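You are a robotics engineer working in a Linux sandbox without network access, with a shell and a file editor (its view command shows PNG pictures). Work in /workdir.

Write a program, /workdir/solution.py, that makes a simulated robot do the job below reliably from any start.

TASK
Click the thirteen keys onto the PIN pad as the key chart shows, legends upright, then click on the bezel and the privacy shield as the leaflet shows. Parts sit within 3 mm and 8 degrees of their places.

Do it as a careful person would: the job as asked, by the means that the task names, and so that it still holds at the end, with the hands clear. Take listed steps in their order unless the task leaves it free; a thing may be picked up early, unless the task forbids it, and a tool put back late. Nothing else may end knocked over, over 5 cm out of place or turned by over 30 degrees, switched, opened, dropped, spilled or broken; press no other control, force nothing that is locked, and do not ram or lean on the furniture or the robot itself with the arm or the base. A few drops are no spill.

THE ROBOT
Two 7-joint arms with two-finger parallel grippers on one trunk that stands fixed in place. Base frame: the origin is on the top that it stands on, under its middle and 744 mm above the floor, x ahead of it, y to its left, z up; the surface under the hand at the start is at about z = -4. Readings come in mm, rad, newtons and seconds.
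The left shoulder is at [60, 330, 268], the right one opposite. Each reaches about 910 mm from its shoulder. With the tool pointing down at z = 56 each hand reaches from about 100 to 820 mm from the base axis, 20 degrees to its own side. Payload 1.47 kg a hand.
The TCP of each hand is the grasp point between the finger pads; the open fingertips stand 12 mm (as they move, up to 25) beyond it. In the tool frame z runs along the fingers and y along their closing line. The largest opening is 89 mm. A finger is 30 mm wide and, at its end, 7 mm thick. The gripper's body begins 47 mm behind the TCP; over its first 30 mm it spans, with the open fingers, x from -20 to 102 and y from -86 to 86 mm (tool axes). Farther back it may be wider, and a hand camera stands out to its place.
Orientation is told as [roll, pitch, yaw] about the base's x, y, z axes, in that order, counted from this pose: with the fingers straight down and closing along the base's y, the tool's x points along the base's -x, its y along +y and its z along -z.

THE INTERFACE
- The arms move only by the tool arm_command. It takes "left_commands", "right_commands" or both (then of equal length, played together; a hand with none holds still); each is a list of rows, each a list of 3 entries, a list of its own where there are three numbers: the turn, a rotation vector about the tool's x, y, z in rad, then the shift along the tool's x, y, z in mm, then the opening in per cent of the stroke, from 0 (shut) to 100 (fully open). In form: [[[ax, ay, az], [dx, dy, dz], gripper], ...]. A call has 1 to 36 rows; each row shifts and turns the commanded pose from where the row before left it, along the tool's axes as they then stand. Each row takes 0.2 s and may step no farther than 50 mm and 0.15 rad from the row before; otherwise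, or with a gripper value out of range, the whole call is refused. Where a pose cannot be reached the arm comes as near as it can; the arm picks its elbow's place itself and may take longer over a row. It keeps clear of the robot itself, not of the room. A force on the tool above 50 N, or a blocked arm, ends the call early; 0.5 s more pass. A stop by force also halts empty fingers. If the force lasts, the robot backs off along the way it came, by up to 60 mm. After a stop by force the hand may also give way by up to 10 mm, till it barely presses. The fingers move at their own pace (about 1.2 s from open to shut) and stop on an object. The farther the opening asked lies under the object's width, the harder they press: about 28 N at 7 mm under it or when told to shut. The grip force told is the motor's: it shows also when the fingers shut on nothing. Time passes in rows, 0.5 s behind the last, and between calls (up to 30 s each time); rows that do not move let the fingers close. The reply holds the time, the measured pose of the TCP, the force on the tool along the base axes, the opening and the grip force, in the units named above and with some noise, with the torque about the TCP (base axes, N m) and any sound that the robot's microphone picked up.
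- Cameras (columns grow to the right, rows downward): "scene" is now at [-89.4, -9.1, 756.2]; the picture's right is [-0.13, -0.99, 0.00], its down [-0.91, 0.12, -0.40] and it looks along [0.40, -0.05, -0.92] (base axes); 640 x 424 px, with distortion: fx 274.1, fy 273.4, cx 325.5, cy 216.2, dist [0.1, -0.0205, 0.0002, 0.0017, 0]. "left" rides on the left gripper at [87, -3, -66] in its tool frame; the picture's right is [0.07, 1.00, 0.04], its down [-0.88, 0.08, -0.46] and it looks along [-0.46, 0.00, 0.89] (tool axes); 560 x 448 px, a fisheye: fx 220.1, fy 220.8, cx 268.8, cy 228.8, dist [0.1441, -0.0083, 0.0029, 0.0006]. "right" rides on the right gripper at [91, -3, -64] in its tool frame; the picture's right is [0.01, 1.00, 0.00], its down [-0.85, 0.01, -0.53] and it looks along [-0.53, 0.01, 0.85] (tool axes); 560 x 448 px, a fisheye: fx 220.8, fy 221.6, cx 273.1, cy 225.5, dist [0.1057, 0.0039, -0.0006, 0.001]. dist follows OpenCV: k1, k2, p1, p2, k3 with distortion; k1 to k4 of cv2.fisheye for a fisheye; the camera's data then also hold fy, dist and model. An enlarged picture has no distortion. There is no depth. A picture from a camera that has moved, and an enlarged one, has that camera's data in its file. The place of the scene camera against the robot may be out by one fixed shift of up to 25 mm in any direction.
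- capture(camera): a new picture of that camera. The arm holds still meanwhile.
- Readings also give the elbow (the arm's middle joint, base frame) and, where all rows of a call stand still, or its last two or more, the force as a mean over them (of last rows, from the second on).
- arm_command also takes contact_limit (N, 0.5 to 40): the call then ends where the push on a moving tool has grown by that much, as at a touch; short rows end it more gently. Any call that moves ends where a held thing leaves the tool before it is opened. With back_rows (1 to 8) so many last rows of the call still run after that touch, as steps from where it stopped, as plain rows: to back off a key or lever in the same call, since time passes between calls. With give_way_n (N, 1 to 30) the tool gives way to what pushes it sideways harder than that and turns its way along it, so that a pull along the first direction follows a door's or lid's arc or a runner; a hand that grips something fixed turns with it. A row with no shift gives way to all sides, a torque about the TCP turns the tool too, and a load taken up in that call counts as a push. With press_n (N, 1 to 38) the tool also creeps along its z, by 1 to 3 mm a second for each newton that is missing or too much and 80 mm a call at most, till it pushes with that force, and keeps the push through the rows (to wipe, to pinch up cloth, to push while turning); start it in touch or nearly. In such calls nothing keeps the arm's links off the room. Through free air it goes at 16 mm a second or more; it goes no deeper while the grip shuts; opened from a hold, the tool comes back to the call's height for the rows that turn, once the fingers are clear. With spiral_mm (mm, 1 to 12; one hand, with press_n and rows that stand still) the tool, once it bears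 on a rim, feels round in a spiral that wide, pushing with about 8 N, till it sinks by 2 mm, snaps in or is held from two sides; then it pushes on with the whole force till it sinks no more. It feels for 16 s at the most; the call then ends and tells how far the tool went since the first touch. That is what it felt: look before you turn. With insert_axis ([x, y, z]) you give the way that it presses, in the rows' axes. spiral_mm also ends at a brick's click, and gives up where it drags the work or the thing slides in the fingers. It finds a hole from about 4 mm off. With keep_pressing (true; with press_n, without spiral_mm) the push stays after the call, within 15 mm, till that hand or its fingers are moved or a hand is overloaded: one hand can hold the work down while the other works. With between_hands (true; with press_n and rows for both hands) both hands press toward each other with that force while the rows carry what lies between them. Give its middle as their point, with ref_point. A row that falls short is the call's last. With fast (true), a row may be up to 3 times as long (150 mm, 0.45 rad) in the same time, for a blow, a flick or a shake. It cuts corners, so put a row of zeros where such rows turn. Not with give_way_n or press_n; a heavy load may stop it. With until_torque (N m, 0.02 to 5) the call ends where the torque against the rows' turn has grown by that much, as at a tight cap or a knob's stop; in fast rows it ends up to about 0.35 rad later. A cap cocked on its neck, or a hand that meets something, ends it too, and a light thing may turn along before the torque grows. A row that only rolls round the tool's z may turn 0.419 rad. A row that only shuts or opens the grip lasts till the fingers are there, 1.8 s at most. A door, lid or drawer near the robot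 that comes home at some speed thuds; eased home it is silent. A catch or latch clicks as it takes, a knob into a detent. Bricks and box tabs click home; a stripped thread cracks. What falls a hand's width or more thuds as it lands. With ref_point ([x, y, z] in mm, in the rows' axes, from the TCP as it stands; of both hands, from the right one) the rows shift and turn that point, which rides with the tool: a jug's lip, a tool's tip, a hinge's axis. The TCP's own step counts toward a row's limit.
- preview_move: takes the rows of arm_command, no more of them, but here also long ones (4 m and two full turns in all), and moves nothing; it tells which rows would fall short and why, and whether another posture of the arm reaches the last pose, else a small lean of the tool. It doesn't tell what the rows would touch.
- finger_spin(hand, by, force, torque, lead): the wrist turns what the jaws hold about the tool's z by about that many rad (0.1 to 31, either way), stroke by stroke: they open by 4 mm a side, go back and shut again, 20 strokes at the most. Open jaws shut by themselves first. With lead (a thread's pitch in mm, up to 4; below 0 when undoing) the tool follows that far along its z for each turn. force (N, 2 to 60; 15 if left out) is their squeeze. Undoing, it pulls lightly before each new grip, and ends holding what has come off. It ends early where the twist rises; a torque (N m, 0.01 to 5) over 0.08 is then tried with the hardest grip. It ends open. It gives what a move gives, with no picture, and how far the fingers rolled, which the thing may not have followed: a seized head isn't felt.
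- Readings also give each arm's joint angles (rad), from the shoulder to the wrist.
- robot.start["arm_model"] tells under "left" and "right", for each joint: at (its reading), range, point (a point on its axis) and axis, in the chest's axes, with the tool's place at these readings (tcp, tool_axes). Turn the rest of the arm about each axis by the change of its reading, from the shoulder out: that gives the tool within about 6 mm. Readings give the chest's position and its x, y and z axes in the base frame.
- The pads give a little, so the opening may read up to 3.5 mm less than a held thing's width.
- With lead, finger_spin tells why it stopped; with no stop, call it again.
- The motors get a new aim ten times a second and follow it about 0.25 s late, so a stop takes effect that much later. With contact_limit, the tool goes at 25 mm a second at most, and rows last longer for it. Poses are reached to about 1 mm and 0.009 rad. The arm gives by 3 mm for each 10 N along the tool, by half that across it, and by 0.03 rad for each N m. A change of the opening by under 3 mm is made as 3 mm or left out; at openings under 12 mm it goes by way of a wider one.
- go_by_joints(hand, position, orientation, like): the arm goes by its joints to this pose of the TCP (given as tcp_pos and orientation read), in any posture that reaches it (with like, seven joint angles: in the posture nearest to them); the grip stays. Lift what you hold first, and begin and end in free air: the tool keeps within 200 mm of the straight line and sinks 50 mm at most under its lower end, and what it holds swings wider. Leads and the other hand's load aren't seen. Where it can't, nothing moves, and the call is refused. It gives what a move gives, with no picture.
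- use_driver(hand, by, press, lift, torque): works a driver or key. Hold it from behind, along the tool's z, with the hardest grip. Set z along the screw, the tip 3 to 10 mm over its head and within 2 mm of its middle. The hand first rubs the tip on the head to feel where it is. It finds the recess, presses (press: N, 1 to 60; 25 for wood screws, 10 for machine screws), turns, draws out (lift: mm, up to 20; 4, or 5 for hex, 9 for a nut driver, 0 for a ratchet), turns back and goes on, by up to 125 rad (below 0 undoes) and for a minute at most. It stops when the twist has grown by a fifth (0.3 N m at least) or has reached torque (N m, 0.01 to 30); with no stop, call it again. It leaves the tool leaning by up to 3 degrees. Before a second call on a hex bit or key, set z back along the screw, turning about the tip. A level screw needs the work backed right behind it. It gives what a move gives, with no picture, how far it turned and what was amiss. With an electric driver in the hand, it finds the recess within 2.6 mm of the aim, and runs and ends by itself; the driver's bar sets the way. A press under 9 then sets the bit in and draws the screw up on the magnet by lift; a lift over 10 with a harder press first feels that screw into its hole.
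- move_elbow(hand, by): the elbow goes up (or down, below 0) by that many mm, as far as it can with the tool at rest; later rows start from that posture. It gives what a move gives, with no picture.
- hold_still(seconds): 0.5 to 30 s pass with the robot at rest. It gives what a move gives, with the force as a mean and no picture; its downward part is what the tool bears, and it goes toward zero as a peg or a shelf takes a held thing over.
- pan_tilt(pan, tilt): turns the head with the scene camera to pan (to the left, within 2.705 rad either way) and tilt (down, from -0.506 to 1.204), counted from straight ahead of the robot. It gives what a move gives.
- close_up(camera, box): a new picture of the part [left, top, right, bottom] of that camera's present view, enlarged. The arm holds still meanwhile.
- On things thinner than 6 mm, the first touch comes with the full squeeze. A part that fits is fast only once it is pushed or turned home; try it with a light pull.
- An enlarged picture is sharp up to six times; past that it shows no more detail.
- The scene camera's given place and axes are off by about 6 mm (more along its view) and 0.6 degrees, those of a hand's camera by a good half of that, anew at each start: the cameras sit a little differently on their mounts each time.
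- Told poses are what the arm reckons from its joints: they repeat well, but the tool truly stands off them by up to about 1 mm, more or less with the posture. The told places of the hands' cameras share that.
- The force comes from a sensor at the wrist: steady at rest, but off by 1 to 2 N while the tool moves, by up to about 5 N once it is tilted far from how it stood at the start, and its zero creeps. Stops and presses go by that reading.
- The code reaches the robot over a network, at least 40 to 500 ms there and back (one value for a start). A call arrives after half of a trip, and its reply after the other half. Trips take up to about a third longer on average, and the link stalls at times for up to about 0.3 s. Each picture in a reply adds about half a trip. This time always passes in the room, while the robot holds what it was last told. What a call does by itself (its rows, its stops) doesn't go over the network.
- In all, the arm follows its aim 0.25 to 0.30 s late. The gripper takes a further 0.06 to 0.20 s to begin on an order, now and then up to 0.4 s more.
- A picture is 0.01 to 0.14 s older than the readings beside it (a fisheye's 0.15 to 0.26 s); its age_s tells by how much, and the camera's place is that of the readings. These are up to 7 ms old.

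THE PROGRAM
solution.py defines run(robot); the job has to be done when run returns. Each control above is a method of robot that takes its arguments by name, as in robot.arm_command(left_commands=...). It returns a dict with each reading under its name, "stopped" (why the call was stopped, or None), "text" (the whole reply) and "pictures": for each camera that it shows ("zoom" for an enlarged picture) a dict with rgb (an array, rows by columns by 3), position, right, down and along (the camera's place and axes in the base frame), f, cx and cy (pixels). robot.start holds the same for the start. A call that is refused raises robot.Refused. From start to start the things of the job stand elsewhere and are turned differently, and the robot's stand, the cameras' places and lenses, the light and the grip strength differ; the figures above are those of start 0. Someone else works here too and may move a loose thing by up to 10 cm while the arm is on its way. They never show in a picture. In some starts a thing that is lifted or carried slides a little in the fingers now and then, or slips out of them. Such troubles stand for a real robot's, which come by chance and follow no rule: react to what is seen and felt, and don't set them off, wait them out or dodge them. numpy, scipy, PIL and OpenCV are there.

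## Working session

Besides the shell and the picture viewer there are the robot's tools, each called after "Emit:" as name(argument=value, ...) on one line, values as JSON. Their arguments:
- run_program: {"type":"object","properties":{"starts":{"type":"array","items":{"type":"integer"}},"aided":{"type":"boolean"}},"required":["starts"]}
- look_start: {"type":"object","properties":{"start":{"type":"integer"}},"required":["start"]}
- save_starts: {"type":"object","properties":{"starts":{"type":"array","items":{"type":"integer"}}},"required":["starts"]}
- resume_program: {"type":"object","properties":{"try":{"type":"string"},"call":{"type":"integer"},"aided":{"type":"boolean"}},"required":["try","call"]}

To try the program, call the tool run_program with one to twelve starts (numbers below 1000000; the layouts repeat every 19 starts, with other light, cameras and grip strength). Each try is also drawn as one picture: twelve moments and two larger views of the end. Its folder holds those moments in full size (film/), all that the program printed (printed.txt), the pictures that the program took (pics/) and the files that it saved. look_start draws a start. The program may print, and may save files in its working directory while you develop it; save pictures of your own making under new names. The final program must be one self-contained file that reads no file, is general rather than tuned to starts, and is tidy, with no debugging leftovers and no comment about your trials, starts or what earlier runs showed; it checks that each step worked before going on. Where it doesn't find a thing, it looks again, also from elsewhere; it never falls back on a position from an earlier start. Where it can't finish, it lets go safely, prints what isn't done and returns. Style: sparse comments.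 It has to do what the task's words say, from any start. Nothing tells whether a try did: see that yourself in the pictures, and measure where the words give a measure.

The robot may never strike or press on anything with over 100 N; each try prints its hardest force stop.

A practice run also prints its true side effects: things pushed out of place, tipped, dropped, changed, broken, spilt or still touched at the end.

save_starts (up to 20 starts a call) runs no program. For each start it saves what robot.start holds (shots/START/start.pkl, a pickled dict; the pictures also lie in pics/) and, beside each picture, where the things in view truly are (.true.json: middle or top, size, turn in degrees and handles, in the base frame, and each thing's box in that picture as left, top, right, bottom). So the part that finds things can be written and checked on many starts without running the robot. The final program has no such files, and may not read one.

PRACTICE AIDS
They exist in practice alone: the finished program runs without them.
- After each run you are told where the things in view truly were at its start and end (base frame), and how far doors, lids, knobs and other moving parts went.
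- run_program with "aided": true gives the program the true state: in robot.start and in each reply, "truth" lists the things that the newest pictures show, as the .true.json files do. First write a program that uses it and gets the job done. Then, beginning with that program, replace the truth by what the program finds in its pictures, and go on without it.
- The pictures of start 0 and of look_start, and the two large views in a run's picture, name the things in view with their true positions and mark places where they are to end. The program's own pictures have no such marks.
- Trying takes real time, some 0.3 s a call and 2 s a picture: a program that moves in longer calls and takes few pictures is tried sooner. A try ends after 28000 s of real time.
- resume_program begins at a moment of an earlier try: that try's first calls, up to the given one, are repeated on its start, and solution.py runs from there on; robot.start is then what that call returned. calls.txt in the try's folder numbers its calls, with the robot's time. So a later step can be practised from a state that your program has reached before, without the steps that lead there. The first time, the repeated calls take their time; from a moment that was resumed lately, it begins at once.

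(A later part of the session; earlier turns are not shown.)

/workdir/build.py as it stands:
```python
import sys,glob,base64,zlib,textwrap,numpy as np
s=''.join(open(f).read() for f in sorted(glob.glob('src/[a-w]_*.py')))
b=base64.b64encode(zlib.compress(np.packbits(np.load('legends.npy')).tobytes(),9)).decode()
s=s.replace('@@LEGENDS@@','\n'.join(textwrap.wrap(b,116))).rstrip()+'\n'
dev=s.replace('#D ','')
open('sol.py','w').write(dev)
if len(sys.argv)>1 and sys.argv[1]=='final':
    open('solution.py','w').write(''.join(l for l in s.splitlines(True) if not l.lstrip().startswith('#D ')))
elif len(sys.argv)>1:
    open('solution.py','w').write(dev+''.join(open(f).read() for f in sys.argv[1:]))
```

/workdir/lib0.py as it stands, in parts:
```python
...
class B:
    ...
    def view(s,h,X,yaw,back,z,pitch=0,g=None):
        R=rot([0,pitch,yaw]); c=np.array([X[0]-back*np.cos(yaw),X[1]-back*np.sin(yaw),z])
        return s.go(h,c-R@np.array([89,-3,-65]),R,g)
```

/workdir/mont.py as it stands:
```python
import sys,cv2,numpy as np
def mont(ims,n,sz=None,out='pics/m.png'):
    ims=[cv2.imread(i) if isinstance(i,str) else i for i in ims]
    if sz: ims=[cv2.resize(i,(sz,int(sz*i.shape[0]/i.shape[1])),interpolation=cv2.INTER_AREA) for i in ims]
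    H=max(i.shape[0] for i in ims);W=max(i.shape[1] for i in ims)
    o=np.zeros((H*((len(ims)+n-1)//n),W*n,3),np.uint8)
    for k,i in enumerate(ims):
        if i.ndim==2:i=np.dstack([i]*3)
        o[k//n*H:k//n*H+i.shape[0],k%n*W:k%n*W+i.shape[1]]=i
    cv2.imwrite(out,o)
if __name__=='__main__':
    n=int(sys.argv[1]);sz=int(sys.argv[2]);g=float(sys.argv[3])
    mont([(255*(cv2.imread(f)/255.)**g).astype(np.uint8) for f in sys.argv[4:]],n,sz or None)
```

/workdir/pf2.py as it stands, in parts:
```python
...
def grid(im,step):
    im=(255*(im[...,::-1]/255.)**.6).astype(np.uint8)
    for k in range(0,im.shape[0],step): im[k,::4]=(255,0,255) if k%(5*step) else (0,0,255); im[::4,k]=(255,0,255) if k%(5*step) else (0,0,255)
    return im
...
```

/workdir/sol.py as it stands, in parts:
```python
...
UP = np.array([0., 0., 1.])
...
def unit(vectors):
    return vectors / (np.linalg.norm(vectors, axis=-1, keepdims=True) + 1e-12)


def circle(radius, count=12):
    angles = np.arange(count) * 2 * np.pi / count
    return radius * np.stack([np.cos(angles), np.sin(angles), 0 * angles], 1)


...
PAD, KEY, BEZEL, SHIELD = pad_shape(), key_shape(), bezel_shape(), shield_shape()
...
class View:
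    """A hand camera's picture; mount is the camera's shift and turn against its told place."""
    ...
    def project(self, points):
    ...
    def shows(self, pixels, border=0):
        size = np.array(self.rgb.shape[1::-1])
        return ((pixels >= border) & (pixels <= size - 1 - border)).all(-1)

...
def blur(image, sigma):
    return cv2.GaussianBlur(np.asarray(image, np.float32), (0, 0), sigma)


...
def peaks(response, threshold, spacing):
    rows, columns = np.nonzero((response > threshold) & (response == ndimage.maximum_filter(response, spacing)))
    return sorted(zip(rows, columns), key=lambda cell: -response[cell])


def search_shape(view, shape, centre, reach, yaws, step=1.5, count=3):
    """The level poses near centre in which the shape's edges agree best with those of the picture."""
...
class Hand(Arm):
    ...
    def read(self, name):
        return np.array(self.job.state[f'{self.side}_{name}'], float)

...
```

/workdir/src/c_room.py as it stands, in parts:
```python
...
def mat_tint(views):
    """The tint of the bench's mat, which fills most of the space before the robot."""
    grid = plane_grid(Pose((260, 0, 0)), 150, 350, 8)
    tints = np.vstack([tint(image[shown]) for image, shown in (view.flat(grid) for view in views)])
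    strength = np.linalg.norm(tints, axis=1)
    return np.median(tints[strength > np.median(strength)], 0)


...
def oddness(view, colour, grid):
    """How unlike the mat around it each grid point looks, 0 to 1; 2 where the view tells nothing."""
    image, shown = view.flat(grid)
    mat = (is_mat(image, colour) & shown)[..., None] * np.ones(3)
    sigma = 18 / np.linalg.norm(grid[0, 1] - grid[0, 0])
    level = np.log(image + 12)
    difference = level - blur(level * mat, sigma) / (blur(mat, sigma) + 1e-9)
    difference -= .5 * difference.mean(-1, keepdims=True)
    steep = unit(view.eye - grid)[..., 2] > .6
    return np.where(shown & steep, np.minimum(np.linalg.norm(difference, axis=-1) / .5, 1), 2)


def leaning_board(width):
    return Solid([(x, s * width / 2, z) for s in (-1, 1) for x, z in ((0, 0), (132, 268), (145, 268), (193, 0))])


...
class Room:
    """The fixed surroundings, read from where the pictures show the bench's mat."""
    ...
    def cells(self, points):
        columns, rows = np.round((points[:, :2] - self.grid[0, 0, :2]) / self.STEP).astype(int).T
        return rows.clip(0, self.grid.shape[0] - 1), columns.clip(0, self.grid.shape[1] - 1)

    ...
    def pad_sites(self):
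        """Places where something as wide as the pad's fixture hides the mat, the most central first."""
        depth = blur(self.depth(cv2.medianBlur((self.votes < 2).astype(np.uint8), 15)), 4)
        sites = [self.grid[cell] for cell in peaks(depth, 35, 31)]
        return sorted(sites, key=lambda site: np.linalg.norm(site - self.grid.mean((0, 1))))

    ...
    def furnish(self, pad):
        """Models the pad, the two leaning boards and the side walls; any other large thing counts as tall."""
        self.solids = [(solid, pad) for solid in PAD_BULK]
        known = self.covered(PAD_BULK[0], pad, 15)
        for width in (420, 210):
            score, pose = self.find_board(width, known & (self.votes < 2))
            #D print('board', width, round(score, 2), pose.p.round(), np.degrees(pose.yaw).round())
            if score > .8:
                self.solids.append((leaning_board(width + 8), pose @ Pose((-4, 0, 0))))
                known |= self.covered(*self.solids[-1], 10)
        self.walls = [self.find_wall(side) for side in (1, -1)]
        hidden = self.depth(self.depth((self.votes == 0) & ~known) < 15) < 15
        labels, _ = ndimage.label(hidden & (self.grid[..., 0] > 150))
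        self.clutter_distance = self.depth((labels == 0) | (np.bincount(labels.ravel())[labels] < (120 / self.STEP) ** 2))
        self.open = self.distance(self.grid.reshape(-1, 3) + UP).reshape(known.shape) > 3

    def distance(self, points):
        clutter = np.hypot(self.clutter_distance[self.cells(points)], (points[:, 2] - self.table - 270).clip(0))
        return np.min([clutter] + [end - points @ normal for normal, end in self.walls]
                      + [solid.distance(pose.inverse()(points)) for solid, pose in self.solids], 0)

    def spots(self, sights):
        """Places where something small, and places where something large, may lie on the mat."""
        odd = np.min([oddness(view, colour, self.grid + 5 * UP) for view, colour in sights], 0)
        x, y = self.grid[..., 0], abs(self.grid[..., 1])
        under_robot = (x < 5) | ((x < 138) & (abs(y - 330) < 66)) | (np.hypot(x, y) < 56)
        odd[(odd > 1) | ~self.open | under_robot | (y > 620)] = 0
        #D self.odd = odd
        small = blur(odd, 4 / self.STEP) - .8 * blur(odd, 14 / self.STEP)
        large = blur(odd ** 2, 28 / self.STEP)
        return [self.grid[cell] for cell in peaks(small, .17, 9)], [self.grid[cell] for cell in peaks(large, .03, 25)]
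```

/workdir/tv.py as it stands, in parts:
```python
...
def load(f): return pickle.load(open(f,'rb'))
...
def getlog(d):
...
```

View /workdir/pics/m.png

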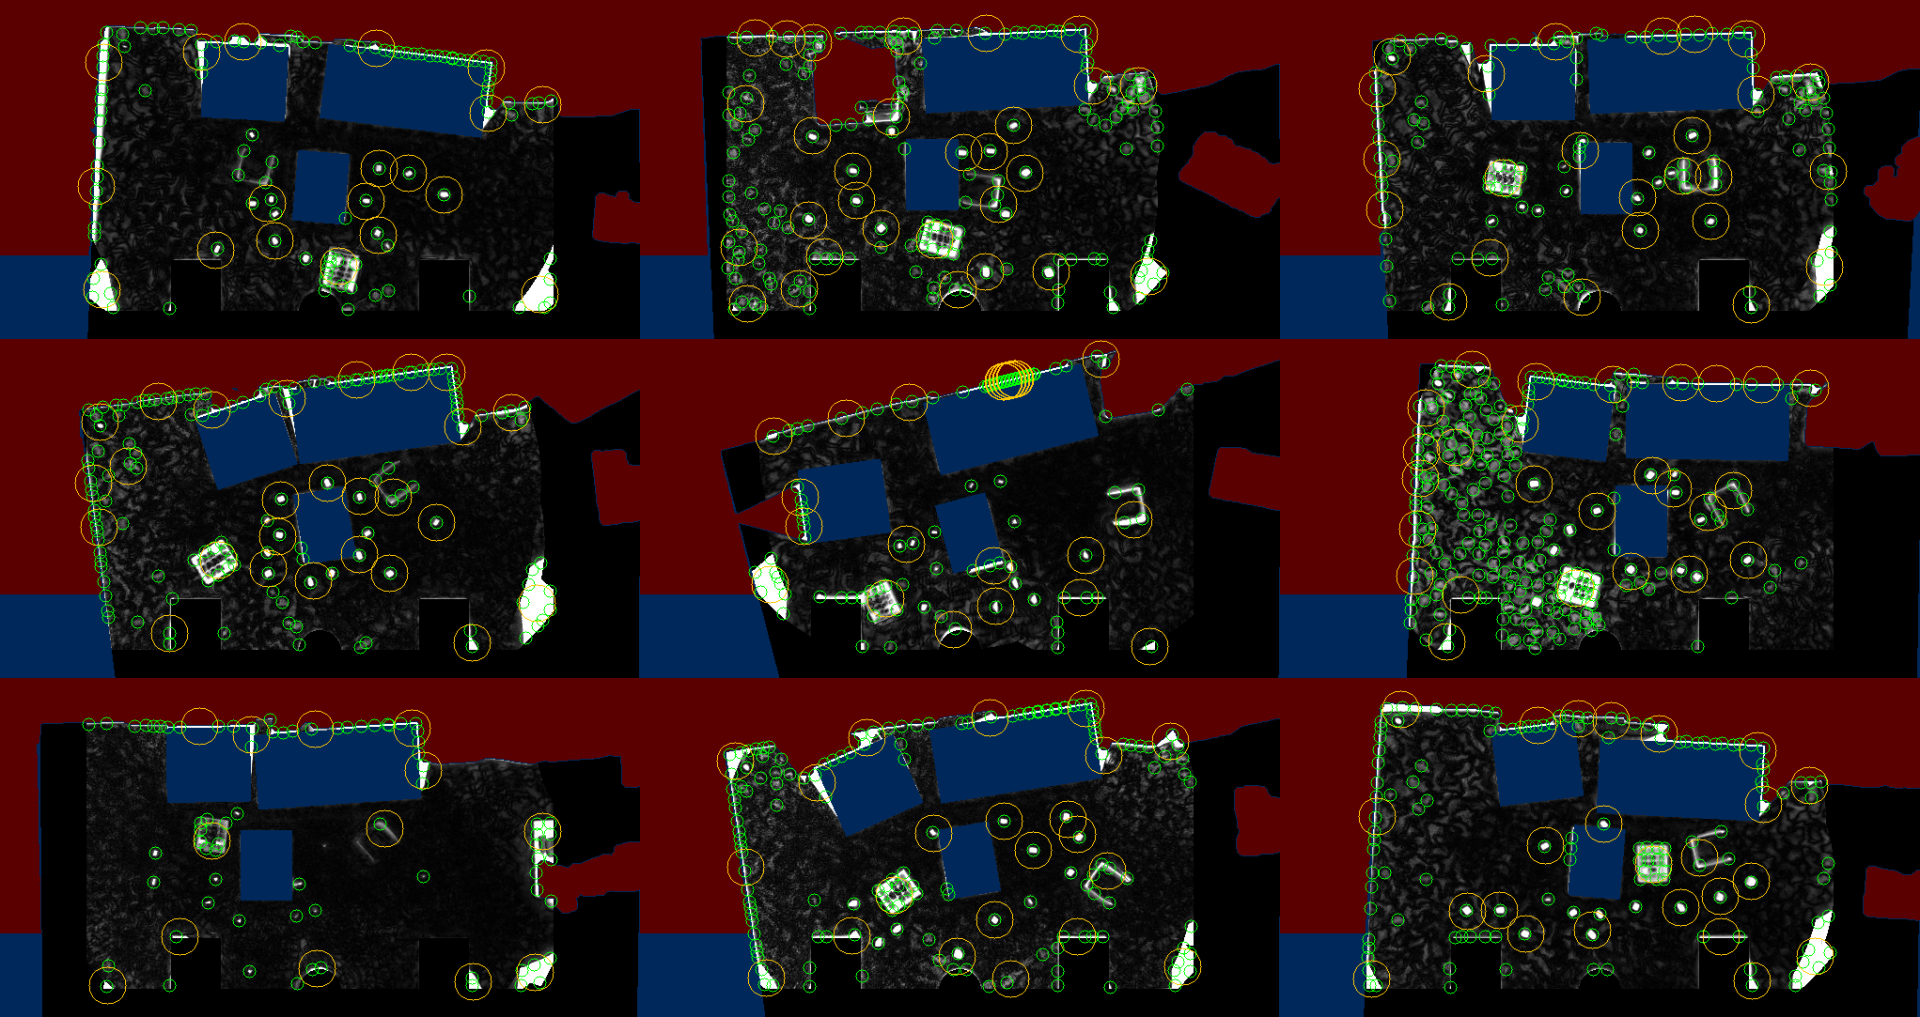

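```bash
cd /workdir && python3 - <<'E'
s=open('src/c_room.py').read()
a=s.index('    level = np.log(image + 12)\n');b=s.index('def leaning_board')
s=s[:a]+'''    ground = (blur(image * mat, sigma) + 1e-4) / (blur(mat, sigma) + 1e-6)
    difference = (image - ground) / np.linalg.norm(ground, axis=-1, keepdims=True)
    difference -= .3 * (difference * unit(ground)).sum(-1, keepdims=True) * unit(ground)
    steep = unit(view.eye - grid)[..., 2] > .6
    return np.where(shown & steep, np.clip(np.linalg.norm(difference, axis=-1) / .3 - .3, 0, 1), 2)


'''+s[b:]
a=s.index('        odd = np.min([oddness')
s=s[:a]+'''        least, second = np.sort([oddness(view, colour, self.grid + 5 * UP) for view, colour in sights], 0)[:2]
        odd = np.where((least > 1) | ~self.open, 0, np.where(second > 1, least, .7 * least + .3 * second))
        #D self.odd = odd
        small = blur(odd, 4 / self.STEP) - blur(odd, 12 / self.STEP)
        large = blur(odd, 28 / self.STEP)
        return [self.grid[cell] for cell in peaks(small, .1, 9)], [self.grid[cell] for cell in peaks(large, .03, 25)]


'''
s=s.replace('''        self.open = self.distance(self.grid.reshape(-1, 3) + UP).reshape(known.shape) > 3
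''','''        x, y = self.grid[..., 0], abs(self.grid[..., 1])
        under_robot = ((x < 142) & (abs(y - 330) < 70)) | (np.hypot(x, y) < 62)
        in_reach = (x > 5) & (x < 600) & (y < 570) & (y < 400 + x)
        self.open = in_reach & ~under_robot & (self.distance(self.grid.reshape(-1, 3) + UP).reshape(x.shape) > 3)
''').replace('score > .8:','score > .7:')
open('src/c_room.py','w').write(s)
E
python3 build.py; cat > t4.py <<'E'
from tv import *
ims=[]
for i in range(9):
    L=getlog(f'runs/006_start{i}');sights=[];t=time.time()
    for h in('left','right'):
        V=[View(r['pictures'][h],np.zeros(6)) for _,_,r in L if h in r['pictures']];c=mat_tint(V);sights+=[(v,c) for v in V]
    R=Room(sights,-5);ps=R.pad_sites();c=ps[0]+30*UP
    f=[search_shape(v,PAD,c,50,np.radians(range(0,360,5)))[0] for v,_ in sights];pad=max(f,key=lambda a:a[0])[1]
    R.furnish(pad);sm,lg=R.spots(sights)
    T={t['name']:t for c in('scene','left','right') for t in json.load(open(f'shots/{i}/pics/000_{c}.true.json'))['things']}
    rk=lambda P,c,r:next((k for k,p in enumerate(P) if np.hypot(*(p-c)[:2])<r),None)
    print(i,len(sm),[rk(sm,t['centre'],14) for n,t in T.items() if n.endswith(' key')],len(lg),[rk(lg,T[n]['centre'],55) for n in('key bezel','privacy shield') if n in T])
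    for sh in(BEZEL,SHIELD):
        o=[]
        for c in lg[:6]:
            vs=sorted([v for v,_ in sights if v.shows(v.project(c+circle(60))).all()],key=lambda v:np.linalg.norm(v.eye-c))[:2]
            o.append([round(search_shape(v,sh,c,50,np.radians(range(0,360,6)),2)[0][0],2) for v in vs])
        print('   ',o)
    im=np.dstack([R.odd*255]*3).astype(np.uint8);im[~R.open]=(90,40,0);im[R.clutter_distance==0]=(0,0,90)
    for P,col,r in((sm,(0,255,0),7),(lg,(0,200,255),20)):
        for a,b in zip(*R.cells(np.array(P))): cv2.circle(im,(int(b),int(a)),r,col,1)
    ims.append(im.transpose(1,0,2)[::-1,::-1])
mont(ims,3,560)
E
python3 t4.py | grep -v board
```

```text
0 37 [9, 11, 3, 10, 6, 1, 0, 8, 7, 5, 4, 2, 18] 10 [0, None]
    [[0.52, 0.56], [0.3, 0.21], [0.19, 0.27], [0.31, 0.28], [0.08, 0.09], [0.27, 0.21]]
    [[0.44, 0.53], [0.35, 0.28], [0.25, 0.3], [0.39, 0.38], [0.11, 0.11], [0.36, 0.32]]
1 43 [9, 11, 4, 6, 2, 10, 12, 5, 3, 0, 8, 1, 15] 16 [1, 3]
    [[0.2, 0.29], [0.74, 0.73], [0.26, 0.23], [0.53, 0.56], [0.28, 0.2], [0.2, 0.17]]
    [[0.29, 0.37], [0.48, 0.51], [0.3, 0.35], [0.72, 0.76], [0.24, 0.26], [0.24, 0.23]]
2 35 [11, 12, 15, 2, 16, 14, 7, 6, 10, 4, 3, 1, 33] 11 [0, 1]
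    [[0.67, 0.7], [0.44, 0.49], [0.47, 0.43], [0.27, 0.38], [0.45, 0.52], [0.23, 0.24]]
    [[0.63, 0.56], [0.54, 0.69], [0.65, 0.72], [0.31, 0.45], [0.55, 0.63], [0.31, 0.35]]
3 37 [0, 16, 11, 12, 7, 6, 1, 9, 3, 2, 4, 5, 14] 13 [0, 5]
    [[0.69, 0.68], [0.15, 0.01], [0.24, 0.23], [0.21, 0.37], [0.23, 0.25], [0.38, 0.48]]
    [[0.63, 0.61], [0.17, 0.01], [0.34, 0.33], [0.31, 0.37], [0.23, 0.35], [0.52, 0.64]]
4 65 [14, 4, 31, 11, 19, 8, 1, 2, 33, 3, 10, 28] 12 [1, 3]
    [[0.05, 0.2], [0.54, 0.51], [0.39, 0.16], [0.54, 0.51], [0.18, 0.19], [0.24, 0.29]]
    [[0.06, 0.32], [0.43, 0.29], [0.41, 0.22], [0.74, 0.78], [0.28, 0.27], [0.32, 0.25]]
5 53 [6, 7, 11, 4, 8, 12, 9, 2, 3, 0, 1, 5, 15] 16 [0, 5]
    [[0.75, 0.76], [0.25, 0.25], [0.15, 0.11], [0.5, 0.43], [0.23, 0.24], [0.49, 0.34]]
    [[0.46, 0.45], [0.36, 0.35], [0.1, 0.09], [0.49, 0.46], [0.26, 0.33], [0.65, 0.49]]
6 37 [7, 0, 28, None, 9, 4, None, None, 6, 10, 14, 8, None] 7 [1, 4]
    [[0.27, 0.37], [0.73, 0.61], [0.24, 0.2], [0.34, 0.38], [0.33, 0.37], [0.49, 0.52]]
    [[0.32, 0.42], [0.57, 0.47], [0.33, 0.32], [0.31, 0.37], [0.47, 0.5], [0.52, 0.57]]
7 58 [6, 7, 8, 4, 9, 10, 3, 2, 11, 0, 1, 5, 21] 13 [0, 2]
    [[0.72, 0.68], [0.46, 0.39], [0.52, 0.5], [0.16, 0.14], [0.26, 0.26], [0.23, 0.18]]
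    [[0.56, 0.55], [0.56, 0.52], [0.75, 0.74], [0.28, 0.2], [0.36, 0.3], [0.35, 0.22]]
8 47 [1, 11, 6, 2, 5, 4, 10, 0, 8, 3, 7, 9, 23] 16 [0, 3]
    [[0.55, 0.48], [0.34, 0.22], [0.25, 0.21], [0.48, 0.48], [0.09, 0.1], [0.16, 0.01]]
    [[0.55, 0.44], [0.32, 0.28], [0.41, 0.32], [0.65, 0.6], [0.17, 0.18], [0.17, 0.01]]
```

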